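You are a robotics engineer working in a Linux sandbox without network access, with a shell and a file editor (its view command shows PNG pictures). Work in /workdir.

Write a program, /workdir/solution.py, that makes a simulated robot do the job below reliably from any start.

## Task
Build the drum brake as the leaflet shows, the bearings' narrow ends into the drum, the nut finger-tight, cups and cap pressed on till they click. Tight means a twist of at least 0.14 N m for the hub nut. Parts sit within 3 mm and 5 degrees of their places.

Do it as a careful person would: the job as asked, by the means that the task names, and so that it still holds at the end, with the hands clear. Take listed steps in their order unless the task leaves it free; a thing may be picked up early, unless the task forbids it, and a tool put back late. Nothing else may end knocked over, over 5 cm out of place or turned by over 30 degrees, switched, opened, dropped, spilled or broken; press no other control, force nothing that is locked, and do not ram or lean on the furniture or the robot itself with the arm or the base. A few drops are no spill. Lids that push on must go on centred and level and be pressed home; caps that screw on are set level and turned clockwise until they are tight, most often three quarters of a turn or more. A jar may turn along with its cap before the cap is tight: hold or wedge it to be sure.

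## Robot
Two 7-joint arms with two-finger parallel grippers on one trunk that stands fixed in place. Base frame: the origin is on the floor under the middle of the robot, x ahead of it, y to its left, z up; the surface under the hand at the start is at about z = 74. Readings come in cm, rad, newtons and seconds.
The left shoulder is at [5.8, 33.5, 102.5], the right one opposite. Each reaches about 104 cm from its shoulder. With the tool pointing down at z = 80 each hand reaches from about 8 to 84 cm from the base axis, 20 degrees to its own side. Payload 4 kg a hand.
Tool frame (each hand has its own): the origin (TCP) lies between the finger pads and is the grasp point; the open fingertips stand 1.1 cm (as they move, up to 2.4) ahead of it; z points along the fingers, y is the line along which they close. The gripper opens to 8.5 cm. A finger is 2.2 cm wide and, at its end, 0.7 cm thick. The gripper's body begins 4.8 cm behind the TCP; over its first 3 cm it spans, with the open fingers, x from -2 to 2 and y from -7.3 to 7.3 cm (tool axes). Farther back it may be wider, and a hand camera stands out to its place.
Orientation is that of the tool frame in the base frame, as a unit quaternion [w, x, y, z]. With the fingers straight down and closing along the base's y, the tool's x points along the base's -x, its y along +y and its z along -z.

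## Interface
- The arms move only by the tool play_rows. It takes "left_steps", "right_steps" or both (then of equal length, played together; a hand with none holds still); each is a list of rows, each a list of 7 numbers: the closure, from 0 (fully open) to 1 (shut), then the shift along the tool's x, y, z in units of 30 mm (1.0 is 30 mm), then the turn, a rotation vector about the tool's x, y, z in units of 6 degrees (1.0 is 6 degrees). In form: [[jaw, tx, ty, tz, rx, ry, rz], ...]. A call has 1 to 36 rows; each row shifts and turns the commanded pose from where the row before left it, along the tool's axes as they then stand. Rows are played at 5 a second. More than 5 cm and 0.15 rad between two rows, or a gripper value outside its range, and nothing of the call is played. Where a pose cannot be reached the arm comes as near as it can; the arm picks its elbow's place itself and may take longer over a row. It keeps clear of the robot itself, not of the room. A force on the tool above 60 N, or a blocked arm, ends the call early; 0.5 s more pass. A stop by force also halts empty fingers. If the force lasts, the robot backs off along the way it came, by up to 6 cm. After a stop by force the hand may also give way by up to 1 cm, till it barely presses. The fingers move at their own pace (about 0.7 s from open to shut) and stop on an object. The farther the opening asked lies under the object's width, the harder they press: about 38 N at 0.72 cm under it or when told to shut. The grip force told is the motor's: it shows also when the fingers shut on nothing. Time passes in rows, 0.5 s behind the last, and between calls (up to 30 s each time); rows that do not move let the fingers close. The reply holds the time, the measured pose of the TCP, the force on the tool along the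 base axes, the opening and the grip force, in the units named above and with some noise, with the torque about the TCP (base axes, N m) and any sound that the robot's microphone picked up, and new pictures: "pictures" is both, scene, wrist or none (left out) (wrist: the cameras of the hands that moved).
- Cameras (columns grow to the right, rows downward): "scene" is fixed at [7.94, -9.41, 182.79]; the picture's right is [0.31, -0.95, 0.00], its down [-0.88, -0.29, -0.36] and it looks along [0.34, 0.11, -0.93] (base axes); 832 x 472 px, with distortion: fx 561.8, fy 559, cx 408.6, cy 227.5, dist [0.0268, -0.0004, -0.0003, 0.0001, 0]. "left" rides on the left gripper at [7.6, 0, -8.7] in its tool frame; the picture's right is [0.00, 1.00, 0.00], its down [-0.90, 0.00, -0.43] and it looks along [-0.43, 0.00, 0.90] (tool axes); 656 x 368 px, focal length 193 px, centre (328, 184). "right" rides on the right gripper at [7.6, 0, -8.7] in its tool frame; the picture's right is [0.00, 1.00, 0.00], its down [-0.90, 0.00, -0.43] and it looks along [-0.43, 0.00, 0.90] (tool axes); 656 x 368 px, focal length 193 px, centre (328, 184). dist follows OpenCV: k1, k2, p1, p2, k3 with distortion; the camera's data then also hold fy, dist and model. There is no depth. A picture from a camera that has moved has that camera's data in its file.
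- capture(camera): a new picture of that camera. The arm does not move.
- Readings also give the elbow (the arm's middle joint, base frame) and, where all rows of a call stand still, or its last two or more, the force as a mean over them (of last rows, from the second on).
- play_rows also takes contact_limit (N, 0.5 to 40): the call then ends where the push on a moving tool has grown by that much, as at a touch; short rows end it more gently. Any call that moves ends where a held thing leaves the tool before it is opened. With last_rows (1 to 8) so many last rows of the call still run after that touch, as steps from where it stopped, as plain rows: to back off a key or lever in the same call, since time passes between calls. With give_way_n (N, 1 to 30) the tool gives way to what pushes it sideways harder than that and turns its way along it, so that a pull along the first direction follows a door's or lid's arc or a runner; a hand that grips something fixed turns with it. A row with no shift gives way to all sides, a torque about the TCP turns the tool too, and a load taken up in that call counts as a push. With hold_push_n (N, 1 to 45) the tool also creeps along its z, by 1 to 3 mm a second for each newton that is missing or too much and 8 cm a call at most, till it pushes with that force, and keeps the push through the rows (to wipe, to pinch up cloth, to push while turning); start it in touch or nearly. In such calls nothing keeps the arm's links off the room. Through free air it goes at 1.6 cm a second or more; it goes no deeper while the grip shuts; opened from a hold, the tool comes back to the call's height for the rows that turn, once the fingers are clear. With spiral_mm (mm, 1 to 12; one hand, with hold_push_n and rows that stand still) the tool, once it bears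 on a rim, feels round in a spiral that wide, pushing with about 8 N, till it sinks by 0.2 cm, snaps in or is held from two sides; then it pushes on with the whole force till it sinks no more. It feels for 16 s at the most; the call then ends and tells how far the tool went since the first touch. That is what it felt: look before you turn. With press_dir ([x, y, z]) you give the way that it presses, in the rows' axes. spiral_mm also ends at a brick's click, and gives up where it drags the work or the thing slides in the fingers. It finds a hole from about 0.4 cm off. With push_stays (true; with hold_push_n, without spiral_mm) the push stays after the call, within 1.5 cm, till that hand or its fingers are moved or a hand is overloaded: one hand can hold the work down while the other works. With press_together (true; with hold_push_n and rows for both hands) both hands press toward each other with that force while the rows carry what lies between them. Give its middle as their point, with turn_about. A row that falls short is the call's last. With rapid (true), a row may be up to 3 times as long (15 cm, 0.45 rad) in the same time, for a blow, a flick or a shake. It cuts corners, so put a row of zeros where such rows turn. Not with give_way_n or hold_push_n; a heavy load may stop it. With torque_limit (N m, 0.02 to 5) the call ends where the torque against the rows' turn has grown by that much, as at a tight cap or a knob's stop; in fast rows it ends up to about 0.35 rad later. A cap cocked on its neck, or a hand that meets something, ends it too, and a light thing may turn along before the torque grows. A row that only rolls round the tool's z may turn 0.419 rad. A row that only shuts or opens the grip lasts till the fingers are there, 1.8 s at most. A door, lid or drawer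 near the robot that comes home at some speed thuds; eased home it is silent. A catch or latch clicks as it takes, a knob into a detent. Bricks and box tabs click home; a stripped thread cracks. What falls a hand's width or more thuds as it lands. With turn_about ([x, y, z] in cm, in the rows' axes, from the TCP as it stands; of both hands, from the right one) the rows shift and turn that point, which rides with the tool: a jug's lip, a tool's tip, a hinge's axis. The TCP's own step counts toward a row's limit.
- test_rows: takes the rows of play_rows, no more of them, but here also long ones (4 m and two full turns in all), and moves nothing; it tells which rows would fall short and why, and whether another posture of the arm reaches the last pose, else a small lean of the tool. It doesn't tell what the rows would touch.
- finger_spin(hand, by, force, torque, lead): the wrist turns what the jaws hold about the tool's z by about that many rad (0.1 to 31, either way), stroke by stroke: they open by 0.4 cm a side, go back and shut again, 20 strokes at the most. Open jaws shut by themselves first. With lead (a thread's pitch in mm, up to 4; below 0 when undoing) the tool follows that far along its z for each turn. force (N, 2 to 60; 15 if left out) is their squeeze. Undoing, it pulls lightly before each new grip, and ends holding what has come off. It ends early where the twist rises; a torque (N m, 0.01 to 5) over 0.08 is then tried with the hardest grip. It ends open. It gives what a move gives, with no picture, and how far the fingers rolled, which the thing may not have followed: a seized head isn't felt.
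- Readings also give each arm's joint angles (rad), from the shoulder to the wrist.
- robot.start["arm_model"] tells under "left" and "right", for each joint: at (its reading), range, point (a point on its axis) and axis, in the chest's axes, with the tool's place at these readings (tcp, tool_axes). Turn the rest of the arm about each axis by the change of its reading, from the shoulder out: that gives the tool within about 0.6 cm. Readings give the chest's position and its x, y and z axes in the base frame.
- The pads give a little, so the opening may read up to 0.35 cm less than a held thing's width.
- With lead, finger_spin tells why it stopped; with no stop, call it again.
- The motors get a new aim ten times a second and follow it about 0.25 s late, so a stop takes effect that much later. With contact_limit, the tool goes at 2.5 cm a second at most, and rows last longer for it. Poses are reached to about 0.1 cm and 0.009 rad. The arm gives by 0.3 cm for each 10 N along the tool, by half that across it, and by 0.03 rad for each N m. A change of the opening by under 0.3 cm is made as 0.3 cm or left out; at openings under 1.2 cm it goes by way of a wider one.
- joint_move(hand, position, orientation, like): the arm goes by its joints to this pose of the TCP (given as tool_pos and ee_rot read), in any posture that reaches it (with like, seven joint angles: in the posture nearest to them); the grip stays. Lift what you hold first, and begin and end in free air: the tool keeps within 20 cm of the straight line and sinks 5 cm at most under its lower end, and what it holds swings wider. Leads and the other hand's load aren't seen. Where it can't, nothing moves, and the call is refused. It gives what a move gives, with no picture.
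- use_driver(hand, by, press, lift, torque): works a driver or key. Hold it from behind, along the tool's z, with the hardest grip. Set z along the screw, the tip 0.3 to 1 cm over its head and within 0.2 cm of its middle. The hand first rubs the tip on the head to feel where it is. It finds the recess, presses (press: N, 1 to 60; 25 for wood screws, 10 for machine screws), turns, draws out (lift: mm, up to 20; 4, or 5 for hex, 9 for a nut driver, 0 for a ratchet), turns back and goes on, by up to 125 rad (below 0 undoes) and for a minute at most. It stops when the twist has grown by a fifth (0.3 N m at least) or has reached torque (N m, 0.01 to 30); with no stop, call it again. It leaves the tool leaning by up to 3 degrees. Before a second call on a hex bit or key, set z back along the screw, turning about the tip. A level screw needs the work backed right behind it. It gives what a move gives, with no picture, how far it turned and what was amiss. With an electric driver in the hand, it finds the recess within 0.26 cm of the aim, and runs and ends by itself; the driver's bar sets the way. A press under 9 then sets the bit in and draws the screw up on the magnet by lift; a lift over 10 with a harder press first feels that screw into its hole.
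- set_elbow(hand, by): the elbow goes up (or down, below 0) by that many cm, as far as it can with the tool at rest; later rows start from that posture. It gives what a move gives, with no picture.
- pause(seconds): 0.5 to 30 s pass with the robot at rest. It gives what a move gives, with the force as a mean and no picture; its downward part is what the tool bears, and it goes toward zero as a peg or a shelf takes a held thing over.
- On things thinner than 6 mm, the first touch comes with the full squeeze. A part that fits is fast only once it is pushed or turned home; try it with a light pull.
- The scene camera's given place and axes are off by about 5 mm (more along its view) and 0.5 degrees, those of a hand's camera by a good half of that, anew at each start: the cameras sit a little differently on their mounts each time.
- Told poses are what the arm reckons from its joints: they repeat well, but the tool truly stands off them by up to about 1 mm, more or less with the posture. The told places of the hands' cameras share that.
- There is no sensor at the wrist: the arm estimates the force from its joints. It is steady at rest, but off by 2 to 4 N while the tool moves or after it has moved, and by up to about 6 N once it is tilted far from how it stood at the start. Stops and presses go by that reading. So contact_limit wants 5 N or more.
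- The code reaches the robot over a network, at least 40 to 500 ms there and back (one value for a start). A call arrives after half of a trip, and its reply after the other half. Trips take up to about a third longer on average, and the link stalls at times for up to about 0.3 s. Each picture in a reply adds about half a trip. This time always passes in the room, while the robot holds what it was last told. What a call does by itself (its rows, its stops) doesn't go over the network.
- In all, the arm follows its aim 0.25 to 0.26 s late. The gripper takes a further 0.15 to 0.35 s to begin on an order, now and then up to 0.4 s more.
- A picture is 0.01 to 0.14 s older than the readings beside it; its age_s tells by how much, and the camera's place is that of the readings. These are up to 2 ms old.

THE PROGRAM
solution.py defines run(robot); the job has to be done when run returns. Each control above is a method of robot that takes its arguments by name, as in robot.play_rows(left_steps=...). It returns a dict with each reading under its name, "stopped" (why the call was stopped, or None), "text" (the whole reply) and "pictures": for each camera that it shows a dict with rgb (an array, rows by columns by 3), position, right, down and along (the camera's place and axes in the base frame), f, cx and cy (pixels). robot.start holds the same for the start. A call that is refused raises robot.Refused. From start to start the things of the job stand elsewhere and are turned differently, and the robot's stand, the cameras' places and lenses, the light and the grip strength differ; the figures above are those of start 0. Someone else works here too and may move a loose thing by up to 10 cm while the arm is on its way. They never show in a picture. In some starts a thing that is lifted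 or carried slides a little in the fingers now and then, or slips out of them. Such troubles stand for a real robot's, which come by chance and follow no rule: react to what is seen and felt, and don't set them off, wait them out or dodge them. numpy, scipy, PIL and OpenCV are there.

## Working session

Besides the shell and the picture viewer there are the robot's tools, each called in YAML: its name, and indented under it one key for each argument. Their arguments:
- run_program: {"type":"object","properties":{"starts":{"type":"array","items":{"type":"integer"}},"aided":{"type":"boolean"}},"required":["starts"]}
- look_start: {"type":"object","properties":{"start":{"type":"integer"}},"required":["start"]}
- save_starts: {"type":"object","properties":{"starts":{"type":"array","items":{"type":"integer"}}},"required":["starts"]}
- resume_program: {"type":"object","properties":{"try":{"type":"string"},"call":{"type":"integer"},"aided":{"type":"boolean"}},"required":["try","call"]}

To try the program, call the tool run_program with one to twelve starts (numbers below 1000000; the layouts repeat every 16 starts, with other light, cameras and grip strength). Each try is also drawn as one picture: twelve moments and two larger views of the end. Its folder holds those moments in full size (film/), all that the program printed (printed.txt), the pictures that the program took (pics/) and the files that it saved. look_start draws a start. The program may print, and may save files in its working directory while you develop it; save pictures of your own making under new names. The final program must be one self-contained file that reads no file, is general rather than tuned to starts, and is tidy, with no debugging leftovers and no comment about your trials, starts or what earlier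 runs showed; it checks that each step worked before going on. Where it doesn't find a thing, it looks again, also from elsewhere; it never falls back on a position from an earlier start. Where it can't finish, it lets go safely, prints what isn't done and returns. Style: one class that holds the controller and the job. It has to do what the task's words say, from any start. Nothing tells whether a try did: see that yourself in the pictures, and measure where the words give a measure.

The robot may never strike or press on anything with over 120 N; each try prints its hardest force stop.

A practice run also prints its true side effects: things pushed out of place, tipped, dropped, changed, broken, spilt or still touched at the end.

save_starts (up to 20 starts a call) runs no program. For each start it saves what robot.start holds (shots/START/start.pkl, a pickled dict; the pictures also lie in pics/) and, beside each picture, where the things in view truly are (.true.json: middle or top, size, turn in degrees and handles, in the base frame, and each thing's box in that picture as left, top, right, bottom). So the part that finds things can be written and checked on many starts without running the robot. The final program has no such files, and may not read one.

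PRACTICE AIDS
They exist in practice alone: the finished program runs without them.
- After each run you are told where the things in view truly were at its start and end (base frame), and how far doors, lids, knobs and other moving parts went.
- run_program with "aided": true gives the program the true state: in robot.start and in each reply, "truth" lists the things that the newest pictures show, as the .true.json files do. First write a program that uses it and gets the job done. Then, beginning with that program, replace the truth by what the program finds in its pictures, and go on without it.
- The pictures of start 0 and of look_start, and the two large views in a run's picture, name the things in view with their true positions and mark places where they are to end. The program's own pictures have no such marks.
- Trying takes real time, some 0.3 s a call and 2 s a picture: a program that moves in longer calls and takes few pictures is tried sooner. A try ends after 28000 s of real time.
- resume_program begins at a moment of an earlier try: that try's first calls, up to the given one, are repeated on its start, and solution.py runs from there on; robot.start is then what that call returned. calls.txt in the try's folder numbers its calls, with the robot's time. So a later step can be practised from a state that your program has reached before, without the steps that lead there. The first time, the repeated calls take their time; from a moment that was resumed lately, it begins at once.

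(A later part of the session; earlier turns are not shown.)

```bash
cd /workdir && cat src/c_robot.py | head -520
```

```text
# ---------------------------------------------------------------- the robot and its job

OPEN = 8.5
SLACK = 1.3  # how much wider than a part the fingers open for it
FAST, GENTLE = 4.5, 2.4  # the length of a row with empty and with full hands
TOUCH, FIRM = 7.0, 48.0
NUT_TORQUE, NUT_LEAD = 0.3, 1.5  # N m and mm
LOST = "the held thing left the tool"
ATTEMPTS, REPEATS = 8, 3  # for a whole step and for a single move in it
PARKING = {hand: upright(36, 38 * side, 102, 45 * side) for hand, side in SIDES.items()}

# The x, y and yaw from which the left hand searches the table, round by round. The right hand's are the mirror image.
SURVEYS = [
    [(58, 22, 0), (38, 14, 0), (38, 36, 0)],
    [(62, 30, 60), (40, 10, 30), (42, 38, 45)],
    [(58, 18, 120), (40, 18, 90), (46, 32, 0)]]

# tool: the hand's pose as it grips. width: what the fingers span. direct: whether the part can be fitted like that.
Grasp = namedtuple("Grasp", "hand part tool width direct")


class BrakeBuilder:
    """Drives the robot through the leaflet's steps. A step that does not work raises RuntimeError."""

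    def __init__(self, robot):
        self.robot = robot
        self.readings = dict(robot.start)
        self.hand = "left"
        self.aim = {hand: self.tool(hand) for hand in SIDES}
        self.gap = dict.fromkeys(SIDES, OPEN)
        self.mount = {}
        for hand in SIDES:
            picture = robot.start["pictures"][hand]
            axes = Rotation.from_matrix(np.transpose([picture[key] for key in ("right", "down", "along")]))
            self.mount[hand] = inverse(self.aim[hand]) @ nudge([*picture["position"], *axes.as_rotvec()])
        self.plates = {}
        self.loose = []
        self.built = []
        self.held = None
        self.taken = None
        self.balked = []
        self.clicked = False
        self.surveys = cycle(SURVEYS)

    # ------------------------------------------------------------ moving

    @property
    def plate(self):
        """The plate's pose as the working hand reckons it."""
        return self.plates[self.hand]

    @property
    def table(self):
        return self.plate[2, 3] - PLATE_HEIGHT

    def tool(self, hand=None):
        hand = hand or self.hand
        w, x, y, z = self.readings[hand + "_ee_rot"]
        return nudge([*self.readings[hand + "_tool_pos"], *Rotation.from_quat([x, y, z, w]).as_rotvec()])

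    def force(self):
        return np.array(self.readings[self.hand + "_wrist_force"])

    def opening(self):
        return self.readings[self.hand + "_finger_gap"]

    def note(self, reply, hands):
        """Takes in a reply and draws the hands' aims toward their readings: a little for noise, else all the way."""
        self.readings.update(reply)
        self.clicked |= "snap" in reply["text"] or "click" in reply["text"]
        for hand in hands:
            error = inverse(self.aim[hand]) @ self.tool(hand)
            error = np.array([*error[:3, 3], *rotvec(error)])
            noise = np.abs(error) < np.repeat([0.15, 0.015], 3)
            self.aim[hand] = self.aim[hand] @ nudge(np.where(noise, 0.3 * error, error))
        if self.held is not None and LOST in (reply["stopped"] or ""):
            self.held = None
            raise RuntimeError("it slipped out of the fingers")
        return reply["stopped"]

    def play(self, routes, **options):
        """Takes each hand along its route; gives the reason if the robot stopped on the way."""
        for first in range(0, max(map(len, routes.values())), 36):
            for hand, poses in routes.items():
                poses = [self.aim[hand]] + poses[first:first + 36]
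                changes = [inverse(before) @ after for before, after in zip(poses, poses[1:])]
                options[hand + "_steps"] = np.array([
                    [1 - self.gap[hand] / OPEN, *change[:3, 3] / 3, *np.degrees(rotvec(change)) / 6]
                    for change in changes]).tolist()
            reply = self.robot.play_rows(**options)
            self.aim.update({hand: poses[first:first + 36][-1] for hand, poses in routes.items()})
            if self.note(reply, routes):
                return reply["stopped"]
        return None

    def stay(self, rows=1, **options):
        return self.play({self.hand: [self.aim[self.hand]] * rows}, **options)

    def go(self, *legs, **options):
        return self.play({self.hand: route(self.aim[self.hand], *legs)}, **options)

    def move(self, *legs):
        """Goes along the legs through free air. Coming off a part that the fingers only pressed on is no setback."""
        goal = legs[-1][0]
        stopped = self.go(*legs)
        if stopped and LOST in stopped:
            stopped = self.go(*legs)
        if not stopped and 0.5 < distance(self.tool(), goal) < 2.5:
            stopped = self.go((goal, 0.5))
        if stopped or distance(self.tool(), goal) > 1 or angle_between(self.tool(), goal) > 8:
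            raise RuntimeError(stopped or "the arm fell short")

    def lower(self, *legs):
        """Goes along the legs till something is touched; tells whether it was."""
        return bool(self.go(*legs, contact_limit=TOUCH))

    def raised(self, height):
        return shift(z=height) @ self.aim[self.hand]

    def grip(self, gap):
        self.gap[self.hand] = float(np.clip(gap, 0, OPEN))
        self.stay()
        self.stay()
        return self.opening()

    def travel(self, goal, height=None):
        """Goes up, across at the height (over the spindle, if none is given) and down to the goal."""
        start = self.aim[self.hand]
        height = max(height or self.plate[2, 3] + SPINDLE_TOP + 4.5, start[2, 3], goal[2, 3])
        swing = wrist_yaw(self.hand, goal) - wrist_yaw(self.hand, start)
        middle = upright(*(start[:2, 3] + goal[:2, 3]) / 2, height, yaw_of(start) + swing / 2)
        ends = [shift(z=height - pose[2, 3]) @ pose for pose in (start, goal)]
        step = FAST if self.held is None else GENTLE
        self.move((ends[0], step), (middle, step), (ends[1], step), (goal, step))

    def park(self):
        self.travel(PARKING[self.hand], PARKING[self.hand][2, 3])

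    def unwind(self):
        """Where a joint has come to its end, brings the arm back to its parking place in its first posture."""
        low, high = np.transpose(self.robot.start["arm_model"][self.hand]["range"])
        joints = np.array(self.readings[self.hand + "_joint angles"])
        if np.minimum(joints - low, high - joints).min() < 0.04:
            #D log("NOTE unwind", joints)
            self.go((self.raised(12) @ turn("z", wrist_yaw(self.hand, self.tool()) / 3), 1.5))
            parking = PARKING[self.hand]
            x, y, z, w = Rotation.from_matrix(parking[:3, :3]).as_quat().tolist()
            self.note(self.robot.joint_move(hand=self.hand, position=parking[:3, 3].tolist(), orientation=[w, x, y, z],
                                            like=list(self.robot.start[self.hand + "_joint angles"])), [self.hand])

    def use(self, hand):
        if hand != self.hand:
            self.park()
            self.hand = hand

    # ------------------------------------------------------------ seeing

    def view_of(self, hand):
        picture, tool = self.readings["pictures"][hand], self.tool(hand)
        image = cv2.GaussianBlur(np.asarray(picture["rgb"], np.float32), (0, 0), 0.5)
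        fingers = placed(tool, gripper_solids(self.readings[hand + "_finger_gap"], 0.08))
        centre = np.array([picture["cx"], picture["cy"]]) - 0.5
        return View(image, grain_of(image), tool, tool @ self.mount[hand], picture["f"], centre, fingers)

    def look(self):
        self.stay(pictures="wrist")
        return self.view_of(self.hand)

    def fitted(self):
        """The models of the parts that are in their places."""
        return [solid for step in self.built for solid in placed(self.plate @ step.seat, KINDS[step.name].solids)]

    def brake(self):
        return placed(self.plate, PLATE + STAND) + self.fitted()

    def find_plate(self):
        """Finds the plate from high up, over other parts of the table if need be."""
        for x, y in ((45, 10), (55, 25), (55, -10), (35, 0)):
            self.travel(upright(x, y, 102, 0), 102)
            view = self.look()
            plate = sweep(view, PLATE[:2], [shift(x, y, TABLE + PLATE_HEIGHT)], 22, 0.25)[1]
            score, plate = sweep(view, PLATE, [plate @ turn("z", yaw) for yaw in range(0, 360, 3)], 0.8, 0.16)
            #D log("plate", score, six(plate))
            if score > SEEN:
                return plate
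        raise RuntimeError("the backing plate is not to be seen")

    def calibrate(self, plate):
        """Finds how the camera sits on the working hand, and the plate's pose, from views all round the spindle."""
        views = []
        for yaw, height in ((60, 18), (180, 13), (120, 13), (90, 13), (0, 13)):
            self.travel(upright(*plate[:2, 3], plate[2, 3] + height, yaw * SIDES[self.hand]), plate[2, 3] + 13)
            views.append(self.look())
        pads, last = pad_solids(self.opening()), views[-1]
        trials = [shift(z=z) @ last.tool for z in np.arange(-0.9, 1, 0.15)]
        mount = inverse(sweep(last._replace(screens=[]), pads, trials, 1.0, 0.06)[1]) @ last.camera
        views = [view._replace(camera=view.tool @ mount) for view in views]
        plate = sweep(views[-1], PLATE, [plate @ turn("z", yaw) for yaw in range(-6, 7)], 1.5, 0.08)[1]

        def sights(view, index):
            def shown(v, pose):
                return view.camera @ inverse(view.camera @ nudge(v[:6])) @ pose
            return [(view._replace(screens=[]), pads, lambda v: shown(v, view.tool)),
                    (view, PLATE, lambda v: shown(v, shift(*v[index:index + 3]) @ plate @ nudge(v[6:12])))]

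        spread = [0.3] * 3 + [0.01] * 3 + [0.5] * 3 + [1e-5, 1e-5, 0.05] + [0.03] * 3 * len(views)
        values = fit([sight for k, view in enumerate(views) for sight in sights(view, 12 + 3 * k)],
                     spread, (4, 3, 2, 1.5, 1.5))
        mount, plate = mount @ nudge(values[:6]), plate @ nudge(values[6:12])
        score = support([view._replace(camera=view.tool @ mount) for view in views], PLATE, plate)
        #D log("calibrated", self.hand, score, six(mount), six(plate))
        if score < SEEN:
            raise RuntimeError("the views of the plate do not agree")
        self.mount[self.hand], self.plates[self.hand] = mount, plate

    def set_up(self):
        self.hand = "right"
        self.use("left")
        self.calibrate(self.find_plate())
        self.use("right")
        self.calibrate(self.plates["left"])

    def survey(self):
        """Finds the loose parts from both sides of the plate, from other places each time."""
        views, stations = [], next(self.surveys)
        for hand in sorted(SIDES, key=lambda hand: hand != self.hand):
            self.use(hand)
            self.gap[hand] = OPEN
            for x, y, yaw in stations:
                self.travel(upright(x, y * SIDES[hand], 95, yaw * SIDES[hand]))
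                views.append(screened(self.look(), self.brake()))
        names = [step.name for step in STEPS[len(self.built):]]
        self.loose = find_parts(views, names, self.table, [grasp.part.pose for grasp in self.balked])
        #D dev_survey(self, names)

    def locate(self, views, name, pose, spread):
        """The support and the pose of a part that is near this pose."""
        kind = KINDS[name]
        pose = refine(views, kind.solids, pose, (*spread[:5], spread[5] if kind.period else 0))
        return support(views, kind.solids, pose), pose

    # ------------------------------------------------------------ picking up

    def claim(self, name):
        """Takes a part off the list of loose ones, after searching the table if it is not on it."""
        if all(part.name != name for part in self.loose):
            self.survey()
        for index, part in enumerate(self.loose):
            if part.name == name:
                return self.loose.pop(index)
        raise RuntimeError("it is not to be seen")

    def obstacles(self):
        parts = [placed(part.pose, KINDS[part.name].solids + part.rest) for part in self.loose]
        return sum(parts, self.brake())

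    def choose_grasp(self, step, part, hands):
        """The grasp that leaves the hand the most room and its camera a sight of the part."""
        kind, obstacles = KINDS[step.name], self.obstacles()
        points = surface_points(obstacles)

        def cost(grasp):
            hand, tool = grasp.hand, grasp.tool
            across, yaw = -SIDES[hand] * (tool[1, 3] + 4), wrist_yaw(hand, tool)
            if across > 24 or abs(yaw) > WRIST_RANGE or tool[0, 2] < -0.2:
                return np.inf
            strain = max(across, 0) / 8 + max(abs(yaw) - 110, 0) / 10 + 8 * (1 + tool[2, 2])
            swing = abs(yaw - wrist_yaw(hand, self.aim[hand])) / 100
            blind = hidden(apply(part.pose, [(0, 0, 0.5)]), (tool @ self.mount[hand])[:3, 3], obstacles)[0]
            shallow = bool(part.rest) and tool[2, 3] - tip_reach(grasp.width) > part.pose[2, 3] - 0.1
            balks = sum(other.hand == hand and distance(other.tool, tool) < 1 and angle_between(other.tool, tool) < 18
                        for other in self.balked)
            return (crowding(tool, grasp.width + SLACK, points) + strain + swing
                    + 6 * blind + 10 * shallow + 8 * balks + 11 * (not grasp.direct))

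        direct, makeshift = [], []
        for hand in hands:
            for yaw in range(0, 360, kind.period or 10):
                alike = turned(part, yaw)
                lowest = -REST_HEIGHT if part.rest and yaw % 180 == 90 else 0
                direct += [Grasp(hand, alike, alike.pose @ hold, kind.width, True)
                           for hold in fitting_holds(step, hand, self.plate @ step.seat, lowest)]
                makeshift += [Grasp(hand, alike, alike.pose @ hold, width, False)
                              for hold, width in makeshift_holds(step)]
        grasp = min(direct, key=cost)
        if cost(grasp) > 11:
            grasp = min(grasp, *makeshift, key=cost)
        #D log("  grasp" if grasp.direct else "NOTE makeshift", grasp.hand, cost(grasp), "yaw", yaw_of(grasp.tool), "lean", 180 - tilt_of(grasp.tool))
        if cost(grasp) > 100:
            raise RuntimeError("no hand can get at it")
        return grasp

    def inspect(self, part, radius):
        """The part as a look at its place shows it. Where little of that is in sight, it is taken to be there."""
        view = screened(self.look(), self.obstacles())
        found = settle([view], part, radius)
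        score = support([view], KINDS[part.name].solids, found.pose)
        #D log("  inspect", radius, score, len(visible_edges(view, KINDS[part.name].solids, part.pose)), "moved", six(inverse(part.pose) @ found.pose)[[0, 1, 5]], tru(part.name, found.pose), six(found.pose)[[0, 1, 5]])
        if score > SEEN + 0.1 * radius:
            return found
        if len(visible_edges(view, KINDS[part.name].solids, part.pose)) < 30:
            return part
        raise RuntimeError("it is no longer where it was")

    def pick(self, step, part):
        """Goes to the part, looks at it again on the way down, grips it and lifts it."""
        grasp = self.choose_grasp(step, part, SIDES)
        try:
            self.use(grasp.hand)
            for _ in range(REPEATS):
                self.gap[self.hand] = grasp.width + SLACK
                self.travel(grasp.tool @ shift(z=-4))
                part = self.inspect(part, 1.0)
                grasp = self.choose_grasp(step, part, [self.hand])
                if angle_between(grasp.tool, self.tool()) < 15:
                    break
            self.move((grasp.tool @ shift(z=-3.5), 2))
            touched = self.lower((grasp.tool @ shift(z=-0.6), 0.5), (grasp.tool, 0.3))
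            if touched and distance(self.tool(), grasp.tool) > 0.15:
                raise RuntimeError("the fingers met something on their way down")
            part = self.inspect(grasp.part, 0.0)
            if abs(self.grip(grasp.width - 1) - grasp.width) > 0.3:
                #D log("  missed", feel(self))
                self.grip(grasp.width + SLACK)
                raise RuntimeError("the grip missed it")
        except RuntimeError:
            self.balked.append(grasp)
            raise
        #D log("  gripped", feel(self))
        self.held, self.taken = inverse(self.tool()) @ part.pose, part
        self.lift()
        if not grasp.direct:
            self.taken = part._replace(rest=[])
            raise RuntimeError("it has to be laid down in the open for a proper hold")

    def lift(self):
        """Raises the held part a little, clear of the plate's rim, and makes sure that it has come along."""
        opening = self.opening()
        points = apply(self.taken.pose, surface_points(KINDS[self.taken.name].solids)) - self.plate[:3, 3]
        nearest = min(points[:, :2], key=np.linalg.norm)
        radius = np.linalg.norm(nearest)
        away = nearest / radius * max(0, PLATE_RADIUS + 0.8 - radius) * (points[:, 2].max() < 0)
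        self.move((self.raised(0.6), 0.3), (shift(*away) @ self.raised(1.0), 0.5))
        if self.opening() < opening - 0.3:
            raise RuntimeError("it slid to the fingertips")
        self.check_hold()

    def check_hold(self):
        """Makes sure that the part has not slid in the fingers, and measures how it sits there; gives the view."""
        name, view = self.taken.name, self.look()
        views, expected = [screened(view, self.brake())], view.tool @ self.held
        score, pose = self.locate(views, name, expected, (0.1, 0.1, 0.04, 1, 1, 1))
        other = sweep(views[0], KINDS[name].solids, [expected], 1.3, 0.05, view.tool[:3, [0, 2]].T)[1]
        other_score, other = self.locate(views, name, other, (0.2, 0.2, 0.2, 1, 2, 2))
        #D log("  hold", score, other_score - score, six(inverse(expected) @ pose), tru(name, pose), six(inverse(expected) @ other), "at", pose[:3, 3], feel(self))
        if other_score > max(score + 0.1, SEEN):
            score, pose = other_score, other
        if score > SEEN:
            self.held = inverse(view.tool) @ pose
        if score < SEEN or distance(pose, expected) > 0.25 or angle_between(pose, expected) > 6:
            raise RuntimeError("it has slid in the fingers")
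        return screened(view, placed(pose, KINDS[name].solids))

    def free_spot(self, part):
        """The pose on the table, near the part's, at which it has room for a hand all round it."""
        obstacles = self.obstacles()
        tree = cKDTree(surface_points(obstacles)[:, :2])
        level = shift(z=self.table) @ turn("z", yaw_of(part.pose))
        outline = apply(level, surface_points(KINDS[part.name].solids))[::5, :2]
        spots = np.array([(x, y * SIDES[self.hand], 0) for x in range(34, 66) for y in range(-6, 42)], float)
        spots = spots[~hidden(apply(shift(z=self.table + 0.1), spots), self.plate[:3, 3] + (0, 0, 500), obstacles)]
        room = tree.query(spots[:, None, :2] + outline)[0].min(1)
        merit = np.minimum(room, 4) - 0.05 * np.linalg.norm(spots[:, :2] - part.pose[:2, 3], axis=1)
        return shift(*spots[merit.argmax()]) @ level

    def put_down(self):
        """Lays the held part back on its rest, or else on a free spot of the table."""
        part = self.taken if self.taken.rest else self.taken._replace(pose=self.free_spot(self.taken))
        self.travel(self.holding(part.pose, 2.5), self.plate[2, 3] + SPINDLE_TOP + 6)
        self.lower((self.holding(part.pose, -0.3), 0.2))
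        #D log("  put down", six(part.pose)[:3], self.height_over(part.pose), feel(self))
        self.release()
        self.loose.insert(0, part)

    # ------------------------------------------------------------ putting in place

    def holding(self, pose, height=0.0):
        """The tool's pose that has the held part at this height over the pose."""
        return shift(z=height) @ pose @ inverse(self.held)

    def height_over(self, seat):
        return (inverse(seat) @ self.tool() @ self.held)[2, 3]

    def release(self):
        self.held = None
        self.grip(self.opening() + 0.75)
        self.move((self.raised(1), 0.5), (self.raised(3.5), 1.5))

    def insert(self, step):
        """Brings the held part over its seat, lines it up by sight and lowers it by feel."""
        seat = self.plate @ step.seat
        over_spindle = self.holding(seat, SPINDLE_TOP + 1.2 - step.seat[2, 3])[2, 3]
        self.travel(self.holding(seat, step.entry + 1.2), over_spindle)
        view = screened(self.check_hold(), self.fitted())
        seat = refine([view], PLATE, self.plate, (0.06, 0.06, 0.04, 0, 0, 0.1)) @ step.seat
        self.move((self.holding(seat, step.entry + 0.4), 1))
        lowest, highest = step.drop
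        self.clicked = False
        self.lower((self.holding(seat, step.entry - 0.4), 0.1),
                   (self.holding(seat, min(step.entry - 0.45, lowest + 0.5)), 0.3), (self.holding(seat, lowest), 0.1))
        #D log("  lowered", six(inverse(seat) @ self.tool() @ self.held), feel(self))
        if self.height_over(seat) > highest:
            self.stay(5, hold_push_n=8, spiral_mm=3)
            #D log("  spiral", six(inverse(seat) @ self.tool() @ self.held), feel(self))
            if self.height_over(seat) > highest:
                raise RuntimeError("it does not go onto its seat")

    def press(self, step, yaw):
        """Presses the part from above with the fingertips; tells whether it went home."""
        gap, top = PRESSES[step.name]
        home = shift(z=top + tip_reach(gap)) @ upright(*(self.plate @ step.seat)[:3, 3], yaw)
        clear = shift(z=min(step.entry, 3.6) + 0.8) @ home
        self.move((clear, 1.5))
        self.grip(gap)
        rest = self.force()
        self.lower((shift(z=-0.2) @ home, 0.2))
        heights = [np.inf, np.inf]
        for _ in range(25):
            force, height = self.force() - rest, self.tool()[2, 3] - home[2, 3]
            #D log("  press", six(inverse(self.plate @ step.seat) @ self.tool())[:2], height, force, self.opening())
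            solid = -0.4 < height < 0.25 and heights[-2] - height < 0.1
            done = self.clicked or solid and force[2] > FIRM if step.name in CLICKING else solid
            heights.append(height)
            if done or force[2] > FIRM or height < -0.4 or self.go((shift(*0.03 * force[:2]) @ self.raised(-0.4), 0.3)):
                break
        #D log("  pressed" if done else "NOTE unpressed", height, force[2], self.clicked)
        self.move((shift(z=3) @ clear, 0.5))
        return done

    def tighten(self, step):
        """Runs the nut down its thread till the twist rises; backs it off a little if that is short of its seat."""
        self.held = None
        for _ in range(ATTEMPTS):
            reply = self.robot.finger_spin(hand=self.hand, by=31, force=15, torque=NUT_TORQUE, lead=NUT_LEAD)
            self.note(reply, [self.hand])
            self.gap[self.hand] = self.opening()
            #D log("  spun", six(inverse(self.plate @ step.seat) @ self.tool())[:3], feel(self))
            if "torque asked for" in reply["text"]:
                if self.is_seated(step, [self.look()]):
                    return
                self.note(self.robot.finger_spin(hand=self.hand, by=-3, force=30, lead=-NUT_LEAD), [self.hand])
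        raise RuntimeError("it does not come tight")

    def is_seated(self, step, views):
        seat = self.plate @ step.seat
        views = [screened(view, self.brake()) for view in views]
        score, pose = self.locate(views, step.name, seat, (0.1, 0.1, 0.3, 2, 2, 3))
        #D log("  RESULT", score, six(inverse(seat) @ pose), tru(step.name, seat))
        return score > SEEN + 0.1 and distance(pose, seat) < 0.3 and angle_between(pose, seat) < 5

    def verify(self, step):
        """Makes sure by sight that the part is in its seat, from more sides if the first look leaves a doubt."""
        views = [self.look()]
        for yaw in (45, 135, None):
            if self.is_seated(step, views[-2:]):
                return
            if yaw:
                #D log("NOTE again")
                self.gap[self.hand] = OPEN
                self.travel(upright(*apply(self.plate, (*step.seat[:2, 3], SPINDLE_TOP + 4.5)), yaw * SIDES[self.hand]))
                views.append(self.look())
        raise RuntimeError("it is not in its seat")

    def fit_part(self, step):
        self.pick(step, self.claim(step.name))
        self.insert(step)
        if step.name == "nut":
            self.tighten(step)
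        self.release()
        yaws = SIDES[self.hand] * (step.yaw + np.array([0, 90, 45, 135]))
        if step.name in PRESSES and not any(self.press(step, yaw) for yaw in yaws):
            raise RuntimeError("it does not go home")
        self.verify(step)

    # ------------------------------------------------------------ the drum

    def grip_drum(self, part):
        """Brings both hands down on the drum's studs and shuts them."""
        grasps = {}
        self.use("right")
        for hand in ("right", "left"):
            self.hand, self.gap[hand] = hand, KINDS["drum"].width + SLACK
            goal = shift(z=3) @ part.pose @ DRUM_GRASPS[hand]
            if hand == "left":
                self.travel(BESIDE_DRUM)
                self.move((shift(-4, 6, 12) @ goal, FAST), (shift(z=9) @ goal, FAST), (goal, FAST))
            else:
                self.travel(goal)
            part = self.inspect(part, 1.0)
            grasps[hand] = part.pose @ DRUM_GRASPS[hand]
        for hand in SIDES:
            self.hand = hand
            self.move((shift(z=2.5) @ grasps[hand], 1))
            if self.lower((grasps[hand], 0.4)) and distance(self.tool(), grasps[hand]) > 0.15:
                raise RuntimeError("the fingers met something on their way down")
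        for hand in SIDES:
            self.hand = hand
            if abs(self.grip(0) - KINDS["drum"].width) > 0.3:
                raise RuntimeError("the grip missed it")
            #D log("  gripped", feel(self))
        self.taken = part._replace(pose=grasps["right"] @ inverse(DRUM_GRASPS["right"]))
        self.held = inverse(self.tool()) @ self.taken.pose

    def carry(self, *legs, **options):
        """Takes the drum along the legs with both hands; tells whether it was stopped."""
        start = self.tool("right") @ self.held
        poses = [pose @ inverse(start) for pose in route(start, *legs)]
        return bool(self.play({hand: [pose @ self.aim[hand] for pose in poses] for hand in SIDES}, **options))
```

```bash
cd /workdir && sed -n 520,660p src/c_robot.py && cat src/z_dev.py
```

```text
        return bool(self.play({hand: [pose @ self.aim[hand] for pose in poses] for hand in SIDES}, **options))

    def check_drum(self):
        """Measures with both cameras how the drum hangs in the hands; gives its pose."""
        self.play({hand: [self.aim[hand]] for hand in SIDES}, pictures="wrist")
        across = self.plates["right"] @ inverse(self.plates["left"])
        left, right = (self.view_of(hand) for hand in SIDES)
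        left = left._replace(camera=across @ left.camera)
        views = [screened(left, right.screens), screened(right, left.screens)]
        expected = right.tool @ self.held
        trials = [expected @ slid_drum(*slides) for slides in product((0, 0.35, 0.7, 1.05, 1.4), repeat=2)]
        trials = sorted(trials, key=lambda pose: -support(views, DRUM, pose))[:3] + [expected]
        pose = max((refine(views, DRUM, pose, (0.2, 0.2, 0.4, 3, 3, 1), (8, 5, 3, 2, 1.5, 1.5)) for pose in trials),
                   key=lambda pose: support(views, DRUM, pose))
        #D log("  drum", [support([v], DRUM, pose) for v in views], six(inverse(expected) @ pose), tru("drum", pose), "at", six(inverse(self.plate) @ pose), [self.readings[h + "_wrist_force"] for h in SIDES])
        if support(views, DRUM, pose) < SEEN:
            raise RuntimeError("it has slid in the fingers")
        self.held = inverse(right.tool) @ pose
        return pose

    def mount_drum(self, step):
        """Carries the drum over the spindle and lowers it there, lining it up by sight at each stage."""
        seat = self.plate @ step.seat
        away = shift(*0.04 * (self.taken.pose - seat)[:2, 3]) @ self.taken.pose
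        over_seat = shift(z=step.entry + 1.8) @ seat
        over_table = shift(z=over_seat[2, 3] - away[2, 3]) @ away
        self.carry((shift(z=1.5) @ away, 0.3), (shift(z=3) @ away, 0.5))
        self.check_drum()
        self.carry((over_table, 0.8))
        self.check_drum()
        self.carry((over_table, 0.8), (over_seat, 0.8))
        self.check_drum()
        for height in (step.entry + 0.6, 3.6, 3.3):
            self.carry((shift(z=self.height_over(seat)) @ seat, 0.2), (shift(z=height) @ seat, 0.4))
            self.check_drum()
        lowest, highest = step.drop
        for repeat in range(REPEATS):
            if repeat:
                self.carry((shift(z=self.height_over(seat) + 0.5) @ seat, 0.15))
                self.check_drum()
            self.carry((shift(z=self.height_over(seat)) @ seat, 0.2), (shift(z=lowest) @ seat, 0.15),
                       contact_limit=TOUCH)
            x, y, z = (inverse(seat) @ self.check_drum())[:3, 3]
            if z < highest and np.hypot(x, y) < 0.1 + 0.07 * repeat:
                return
            #D log("NOTE drum again", x, y, z)
        raise RuntimeError("it does not go onto its seat")

    def return_drum(self):
        """Sets the drum down where it was taken from."""
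        here, there = self.tool("right") @ self.held, self.taken.pose
        there = shift(*0.04 * (there - self.plate)[:2, 3]) @ there
        far = np.linalg.norm((here - there)[:2, 3]) > 2
        height = self.plate[2, 3] + SPINDLE_TOP + 2 if far else here[2, 3]
        self.carry(*((shift(z=height - pose[2, 3]) @ pose, 0.6) for pose in (here, there)))
        self.carry((shift(z=-0.5) @ there, 0.3), contact_limit=TOUCH)

    def leave_drum(self):
        """Opens both hands and takes the left one away."""
        self.held = None
        self.gap = dict.fromkeys(SIDES, KINDS["drum"].width + SLACK)
        self.play({hand: [self.aim[hand]] * 5 for hand in SIDES})
        for hand in ("right", "left"):
            self.hand = hand
            self.move((self.raised(3), 1))
        self.move((shift(-4, 6, 4) @ self.aim["left"], FAST), (BESIDE_DRUM, FAST))
        self.use("right")

    def fit_drum(self, step):
        part = self.claim("drum")
        yaw = yaw_of(part.pose)
        try:
            self.grip_drum(part._replace(pose=part.pose @ turn("z", wrap(yaw + 20, 90) - 20 - yaw)))
            self.mount_drum(step)
        except RuntimeError:
            if self.held is not None:
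                self.return_drum()
            raise
        finally:
            self.leave_drum()
        self.verify(step)

    # ------------------------------------------------------------ the job

    def recover(self):
        """Draws the hand back and lays down what it holds; if it is empty, forgets where the loose parts lay."""
        self.stay()
        self.go((self.aim[self.hand] @ shift(z=-4), 1.5))
        self.unwind()
        if self.held is None:
            self.loose = []
        else:
            self.put_down()

    def attempt(self, action, *arguments):
        """Does the action, and after a setback begins it anew. Gives the last setback, or None once it has worked."""
        setback = None
        for _ in range(ATTEMPTS):
            #D log("STEP", arguments[0].name, _) if arguments else 0
            try:
                if setback:
                    self.recover()
                action(*arguments)
                return None
            except (RuntimeError, self.robot.Refused) as error:
                #D log("SETBACK", error)
                setback = str(error)
        return setback

    def withdraw(self):
        """Leaves the working hand empty and clear of the brake, as the other one is."""
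        if self.held is not None:
            self.put_down()
        self.park()

    def build(self):
        setback = self.attempt(self.set_up)
        for step in STEPS:
            self.balked = []
            setback = setback or self.attempt(self.fit_drum if step.name == "drum" else self.fit_part, step)
            if not setback:
                self.built.append(step)
        self.attempt(self.withdraw)
        if setback:
            missing = [step.name for step in STEPS[len(self.built):]]
            print(f"Stopped at the {missing[0]}: {setback}. Not fitted: {', '.join(missing)}.")
        else:
            print("The brake is built.")


def run(robot):
    BrakeBuilder(robot).build()

import pickle, sys, time, traceback
np.set_printoptions(precision=2, suppress=True, linewidth=250)
TN={'wheel cylinder':'wheel cylinder','shoe':'lined shoe','hold-down spring':'hold-down spring','spring cup':'spring cup','strut':'adjuster strut','return spring':'return spring','large bearing':'large bearing','drum':'hub drum','small bearing':'small bearing','washer':'thrust washer','nut':'hub nut','cap':'grease cap'}
DEV=dict(calls=0,pics=0,t=0,views=[],truth=None)
def six(T): return np.r_[T[:3,3],np.degrees(rotvec(T))]
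def tpose(t):
    sh=t['name']=='lined shoe'
    return shift(*t['centre'][:2],t['foot_top_z'][0])@turn('z',t['yaw']+(-90 if sh else 90))@shift(0,1.21*sh)
def fmt(a):
    if isinstance(a,(float,np.floating)): return f'{a:.2f}'
    if isinstance(a,(np.ndarray,list,tuple)): return '['+' '.join(fmt(x) for x in a)+']'
    return str(a)
def log(*a):
    with open('out.txt','a') as f: f.write(f"c{DEV['calls']} p{DEV['pics']} t{DEV['t']:.0f} "+' '.join(fmt(x) for x in a).replace('0.','.').replace('-.00','0').replace(' .00',' 0').replace('[.00','[0')+'\n') if False else f.write(f"c{DEV['calls']} p{DEV['pics']} t{DEV['t']:.0f} "+' '.join(fmt(x) for x in a)+'\n')
def tru(name,pose):
    L=[t for t in DEV['truth'] or [] if t['name']==TN[name]]
    if not L: return ''
    t=min(L,key=lambda t:np.linalg.norm(np.array(t['centre'])-pose[:3,3]))
    return f"TRUE {t['centre'][:2]} foot {t['foot_top_z'][0]} yaw {t['yaw']} tilt {t['tilt']}"
def feel(s): return f"F{fmt(s.readings[s.hand+'_wrist_force'])} gap {s.readings[s.hand+'_finger_gap']}"
STD=('time_s','left_','right_','chest','left joints','right joints','stops so far')
_note=BrakeBuilder.note
def note(s,r,hands):
    DEV['calls']+=1;DEV['t']=r['time_s']
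    if r.get('pictures'): DEV['pics']+=1;DEV['truth']=r.get('truth')
    ex=[l for l in r['text'].split('\n') if not l.startswith(STD) and 'as much as was asked' not in l and not l.startswith(('picture','truth'))]
    if ex: log('  >>',ex)
    DEV.setdefault('J',[]).extend((h,len(s.built),r[h+'_tool_pos'],r[h+'_ee_rot'],r[h+'_joint angles']) for h in hands)
    return _note(s,r,hands)
BrakeBuilder.note=note
_view=BrakeBuilder.view_of
def view_of(s,h):
    v=_view(s,h)
    if traceback.extract_stack()[-3].name!='survey': DEV['all']={}
    else: DEV.setdefault('all',{}).update({(t['name'],round(t['centre'][0]),round(t['centre'][1])):t for t in DEV['truth'] or []})
    DEV['views'].append(dict(pic=DEV['pics'],call=DEV['calls'],hand=h,tool=v.tool,camera=v.camera,focal=v.focal,centre=v.centre,gap=s.readings[h+'_finger_gap'],truth=DEV['truth'],by=[f.name for f in traceback.extract_stack()[-5:-2]],
        plates=dict(s.plates),mount=dict(s.mount),built=len(s.built),held=s.held,loose=[(p.name,p.pose,bool(p.rest)) for p in s.loose]))
    pickle.dump(DEV['views'],open('views.pkl','wb'));return v
BrakeBuilder.view_of=view_of
def dev_survey(s,names):
    log('SURVEY missing',[n for n in dict.fromkeys(names) if names.count(n)>sum(p.name==n for p in s.loose)])
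    for t in DEV.get('all',{}).values():
        if t['tilt']>8 or (t['foot_top_z'][0]>74.3 and t['name']==TN[names[0]] and not(t['name']=='thrust washer' and t['foot_top_z'][0]==75.2) and names[0] not in [b.name for b in s.built]): log('NOTE odd',t['name'],t['centre'],t['tilt'])
def run(robot):
    t0=time.process_time()
    try: BrakeBuilder(robot).build()
    except Exception: log(traceback.format_exc());print(traceback.format_exc()[-400:])
    pickle.dump(DEV.get('J'),open('joints.pkl','wb'))
    log('END cpu',time.process_time()-t0)
```

```bash
cd /workdir && cat src/b_parts.py
```

```text
# ---------------------------------------------------------------- the brake and its parts

ALONG_X = np.array([[0, 0, 1, 0], [1, 0, 0, 0], [0, 1, 0, 0], [0, 0, 0, 1.0]])
ALONG_Y = turn("x", 90)

TABLE = 74.0
SIDES = {"left": 1, "right": -1}
WRIST_RANGE = 140
SEEN = 0.3  # the least support for a model that is really there

# The plate's frame has its origin in the middle of its top face and x toward the cylinder's socket.
PLATE_RADIUS, PLATE_HEIGHT = 10.2, 5.0
SPINDLE_TOP = 9.2
PIN_Y, PIN_TOP = 7.0, 3.45
PEG_X, PEG_Y, PEG_TOP = 4.05, 5.67, 2.8
SOCKET_X = 6.41
WEB_TOP = 1.65
REST_HEIGHT = 1.2

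PLATE = [
    tube(PLATE_RADIUS, -0.3, 0),
    lathe([(0, 0), (1.79, 0), (1.79, 1.2), (1.24, 1.2), (1.24, 2.75), (0.845, 3.5), (0.845, 7.2), (0.795, 7.22),
           (0.795, 8.98), (0.62, SPINDLE_TOP), (0, SPINDLE_TOP)]),
    prism([(-2.66, 0), (2.66, 0), (2.66, 2.13), (2.27, 2.55), (-2.27, 2.55), (-2.66, 2.13)], -7.36, -5.34, ALONG_X),
    *(tube(0.15, 0, PIN_TOP, pose=shift(0, side * PIN_Y)) for side in (-1, 1)),
    *(block(0.155, 2.0, 0, 0.5, shift(SOCKET_X + side * 1.355)) for side in (-1, 1)),
    *(block(1.2, 0.155, 0, 0.5, shift(SOCKET_X, side * 1.855)) for side in (-1, 1))]

STAND = [block(7.5, 7.5, -PLATE_HEIGHT, 1.2 - PLATE_HEIGHT)]

CYLINDER = [
    block(0.9, 1.5, 0, 0.6),
    lathe([(0, -2.66), (0.64, -2.66), (1.06, -2.16), (1.06, -1.77), (1.135, -1.77), (1.135, 1.77), (1.06, 1.77),
           (1.06, 2.16), (0.64, 2.66), (0, 2.66)], shift(z=1.71) @ ALONG_Y),
    tube(0.37, 2.6, 3.11),
    tube(0.17, 3.11, 3.55)]

SHOE = placed(shift(0, -PIN_Y) @ turn("z", 90), [
    tube(8.46, 0, 3.0, 8.2, arc=63.9),
    tube(8.85, 0.1, 2.9, 8.46, arc=56.0),
    prism(np.vstack([arc_points(8.2, -70.6, 70.6, 25), arc_points(5.58, 60.8, -60.8, 19)]), 1.35, WEB_TOP),
    tube(0.24, WEB_TOP - 0.02, WEB_TOP, pose=shift(PIN_Y)),
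    *(tube(0.2, WEB_TOP, PEG_TOP, pose=shift(PEG_Y, side * PEG_X)) for side in (-1, 1))])

EYES = [solid for side in (-1, 1) for solid in (
    tube(0.685, 0.15, 0.53, 0.305, shift(0, side * PEG_Y)), block(0.27, 0.65, 0.15, 0.53, shift(0, side * 4.37)))]
STRUT = EYES + [block(0.39, 3.73, 0.1, 1.07), tube(0.72, -0.24, 0.24, pose=shift(z=0.81) @ ALONG_Y)]
RETURN_SPRING = EYES + [tube(0.56, -3.75, 3.75, pose=shift(z=0.6) @ ALONG_Y)]

DRUM = [
    lathe([(9.1, 0), (9.63, 0), (9.63, 4.29), (2.79, 4.29), (2.79, 5.84), (2.35, 5.84), (2.35, 6.67), (2.11, 6.67),
           (2.05, 5.29), (1.5, 5.28), (1.32, 5.28), (1.32, 2.0)]),
    *(lathe([(0, 4.29), (0.57, 4.29), (0.57, 6.31), (0.51, 6.46), (0, 6.46)], turn("z", angle) @ shift(5.2))
      for angle in (45, 135, 225, 315))]

SPRING = [tube(0.63, 0, 1.02, 0.43)]
CUP = [tube(0.905, 0, 0.76, 0.21)]
LARGE_BEARING = [lathe([(1.284, 0), (2.2, 0), (1.89, 1.34), (1.284, 1.34)])]
SMALL_BEARING = [lathe([(0.876, 0), (1.52, 0), (1.89, 1.13), (0.876, 1.13)])]
WASHER = [tube(1.81, 0, 0.28, 0.856)]
WASHER_REST = [block(1.5, 0.5, -REST_HEIGHT, 0, shift(0, side * 1.1)) for side in (-1, 1)]
NUT = [prism(arc_points(1.395, 0, 300, 6), 0, 1.29), tube(0.81, 1.27, 1.29)]
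CAP = [lathe([(0, 0), (2.75, 0), (2.75, 3.39), (2.6, 3.645), (0, 3.8)])]

# period: the turn after which the part looks the same (0 if round). width: what the fingers span on it.
Kind = namedtuple("Kind", "solids period colour width")
KINDS = {
    "wheel cylinder": Kind(CYLINDER, 180, "metal", 5.3),
    "shoe": Kind(SHOE, 360, "metal", 0.75),
    "hold-down spring": Kind(SPRING, 0, "red", 1.35),
    "spring cup": Kind(CUP, 0, "metal", 1.75),
    "strut": Kind(STRUT, 180, "metal", 0.85),
    "return spring": Kind(RETURN_SPRING, 180, "green", 1.2),
    "large bearing": Kind(LARGE_BEARING, 0, "metal", 4.5),
    "drum": Kind(DRUM, 90, "metal", 1.12),
    "small bearing": Kind(SMALL_BEARING, 0, "metal", 3.85),
    "washer": Kind(WASHER, 0, "metal", 3.45),
    "nut": Kind(NUT, 60, "metal", 2.4),
    "cap": Kind(CAP, 0, "metal", 5.45),
}

# A part that lies loose: its pose in the base frame and, unless it is on the bare table, the model of what it lies on.
Part = namedtuple("Part", "name pose rest")

# seat: the part's place on the plate. entry: how far over its seat it first meets what guides it there.
# drop: the least and the greatest height over its seat at which it is let go.
# tips and yaw: where the fingertips hold it, in the seat's frame.
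Step = namedtuple("Step", "name seat entry drop tips yaw")
STEPS = [
    Step("wheel cylinder", shift(SOCKET_X), 0.5, (-0.15, 0.28), (0, 0, 0.9), 180),
    *(Step("shoe", turn("z", yaw) @ shift(0, PIN_Y), 2.1, (-0.15, 1.4), (0, 1.5, 1.85), 0) for yaw in (0, 180)),
    *(Step("hold-down spring", shift(0, side * PIN_Y, WEB_TOP), 1.8, (-0.05, 0.6), (0, -0.5 * side, 0.06), 90)
      for side in (1, -1)),
    *(Step("spring cup", shift(0, side * PIN_Y, 2.85), 0.6, (0, 0.33), (0, 0, 0.06), 90) for side in (1, -1)),
    Step("strut", shift(PEG_X, 0, 1.72), 0.95, (-0.15, 0.4), (0, 3.3, 0.06), 90),
    Step("return spring", shift(-PEG_X, 0, 1.72), 0.95, (0.15, 0.5), (0, 3.6, 0.06), 90),
    Step("large bearing", shift(z=1.2), 8.0, (0.85, 3.0), (0, 0, 0), 0),
    Step("drum", shift(z=0.3), 8.9, (-0.5, 0.3), None, None),
    Step("small bearing", shift(z=5.6), 3.6, (1.4, 3.35), (0, 0, 0.1), 0),
    Step("washer", shift(z=6.9), 2.3, (0.25, 1.0), (0, 0, -0.5), 0),
    Step("nut", shift(z=7.25), 1.95, (0.7, 1.25), (0, 0, 0.3), 0),
    Step("cap", shift(z=6.15), 3.05, (-0.15, 0.5), (0, 0, 1.6), 90),
]

# The hands' holds on two opposite studs of the drum, which is too heavy for one. The left leans out of the way.
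DRUM_GRASPS = {
    "right": turn("z", -45) @ upright(5.2, 0, 4.45, 180) @ shift(z=-tip_reach(1.12)),
    "left": turn("z", 135) @ upright(5.0, 0, 5.0, 0) @ turn("y", 30) @ shift(z=-tip_reach(1.12)),
}
BESIDE_DRUM = upright(40, 8, 98, 135)  # where the left hand turns, clear of the right one

# The parts that are pressed home from above: the opening of the fingers and the height of the part's top.
PRESSES = {"spring cup": (0, 0.67), "large bearing": (2.65, 1.39), "small bearing": (1.9, 1.15), "cap": (0, 3.7)}
CLICKING = ("spring cup", "cap")


def slid_drum(left, right):
    """The drum's change of pose as its studs slide down by so much in the left and the right hand."""
    tilt = turn("z", 45) @ turn("x", np.degrees((right - left) / 10.4)) @ turn("z", -45)
    return shift(z=5.5 - (left + right) / 2) @ tilt @ shift(z=-5.5)


def pad_solids(gap):
    """The two finger pads in the tool's frame."""
    tip = tip_reach(gap)
    outline = [(-1.1, tip - 3.75), (1.1, tip - 3.75), (1.1, tip - 0.2), (0.9, tip), (-0.9, tip), (-1.1, tip - 0.2)]
    return [prism(outline, gap / 2, gap / 2 + 0.72, turn("z", angle) @ ALONG_Y) for angle in (0, 180)]


def crowding(tool, gap, points):
    """How near the points come to the gripper and its camera: 0 if they are well clear, over 100 if they touch."""
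    points = apply(inverse(tool), points)
    points = points[np.linalg.norm(points, axis=1) < 16]
    cost = 0
    for margin, weight in ((0.9, 1), (0.5, 3), (0.25, 10), (0.05, 100)):
        solids = gripper_solids(gap, margin) + [block(3.5 + margin, 4.5 + margin, -13, -6.5 + margin, shift(6.5))]
        if not any(inside(solid, apply(inverse(solid.pose), points)).any() for solid in solids):
            break
        cost += weight
    return cost


def fitting_holds(step, hand, seat, lowest):
    """The tool's poses, in the part's frame, with which this hand can bring the part to its seat."""
    kind = KINDS[step.name]
    hold = upright(*step.tips[:2], max(step.tips[2], lowest), step.yaw) @ shift(z=-tip_reach(kind.width))
    holds = [hold, turn("z", 180) @ hold if kind.period == 180 else hold @ turn("z", 180)]
    holds = [hold for hold in holds if abs(wrist_yaw(hand, seat @ hold)) < WRIST_RANGE]
    return holds[:2 if kind.period == 360 else 1]


def makeshift_holds(step):
    """Holds, each with its width, that serve to fetch a part out of a tight place.

    They take it at other points too, near the edge of the pads or with a leaning tool.
    """
    kind, (_, y, z) = KINDS[step.name], step.tips
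    tips = upright(0, y if kind.period else 0, max(z, 0.05), step.yaw)
    pinches = [(tips, kind.width)]
    if step.name == "wheel cylinder":
        pinches += [(tips @ turn("z", 90) @ shift(x), 2.27) for x in (-0.6, 0.6)]
    elif step.name == "shoe":
        pinches += [(shift(0, -PIN_Y) @ turn("z", yaw) @ shift(0, PIN_Y) @ tips, kind.width) for yaw in (-18, 18)]
    elif kind.period == 180:
        pinches += [(shift(0, 1.6 - y) @ tips, kind.width)]
    ways = [shift(-0.7), shift(0.7), *(shift(-0.25) @ turn("y", lean) @ shift(0.9) for lean in (35, 55))]
    return [(tips @ turn("z", yaw) @ way @ shift(z=-tip_reach(width)), width)
            for tips, width in pinches for yaw in ((0, 180) if kind.period > 90 else (0,)) for way in ways]


def turned(part, yaw):
    """The part turned about its own axis on what it lies on."""
    return Part(part.name, part.pose @ turn("z", yaw), placed(turn("z", -yaw), part.rest))


def wrist_yaw(hand, tool):
    """The tool's yaw from the middle of the range that this hand's wrist allows."""
    return wrap(yaw_of(tool) - 115 * SIDES[hand])


def settle(views, part, radius):
    """The part where the views best show it, lying level within the radius of its supposed place."""
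    kind, pose = KINDS[part.name], part.pose
    solids, period = kind.solids + part.rest, 180 if part.rest else kind.period
    size = max(np.abs(apply(solid.pose, bounds(solid))[:, :2]).max() for solid in solids)
    pixel = distance(views[0].camera, pose) / views[0].focal
    step = np.degrees(1.5 * pixel / size)
    steps = int((10 if kind.period > 90 else period / 2) / step + 0.5)
    pose = sweep(views[0], solids, [pose @ turn("z", step * k) for k in range(-steps, steps + 1)], radius, pixel)[1]
    return part._replace(pose=refine(views, solids, pose, (0.2, 0.2, 0.01, 0, 0, 2 * bool(period)), (2.5, 1.5, 1.5)))


def overlap(first, second):
    """Whether two parts would be in each other's place."""
    for part, other in ((first, second), (second, first)):
        points = apply(part.pose, surface_points(KINDS[part.name].solids))
        if np.linalg.norm(points[:, :2] - other.pose[:2, 3], axis=1).min() < 0.5:
            return True
    return np.linalg.norm((first.pose - second.pose)[:2, 3]) < 1.2


def find_parts(views, names, table, doubted):
    """The parts of these names that the views show on the table. Finds at the doubted poses count for less."""
    masks = [colour_masks(view, table) for view in views]
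    candidates = []
    for name in dict.fromkeys(names):
        kind = KINDS[name]
        colour = [mask[kind.colour] for mask in masks]
        for rest, height in [([], 0), (WASHER_REST, REST_HEIGHT)][:2 if name == "washer" else 1]:
            for match, pose in likely_places(views, colour, kind.solids, kind.period, table + height):
                near = sorted(views, key=lambda view: -len(visible_edges(view, kind.solids, pose)))[:3]
                part = settle(near, Part(name, pose, rest), 0.8)
                if support(near, kind.solids, part.pose) > SEEN + 0.08:
                    score = sum(support(near, kind.solids + under, part.pose, strict=True) for under in ([], rest))
                    doubts = sum(distance(part.pose, other) < 1 for other in doubted)
                    candidates.append((match * score ** 2 / 2 ** doubts, part))
    #D DEV["cand"] = candidates
    spots = []
    for merit, part in sorted(candidates, key=lambda candidate: -candidate[0]):
        readings = next((readings for best, readings in spots if overlap(best, part)), None)
        if readings:
            readings.setdefault(part.name, (merit, part))
        else:
            spots.append((part, {part.name: (merit, part)}))
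    merits = np.array([[readings.get(name, [0])[0] for _, readings in spots] for name in names])
    return [spots[k][1][names[n]][1] for n, k in zip(*linear_sum_assignment(-merits)) if merits[n, k]]
```

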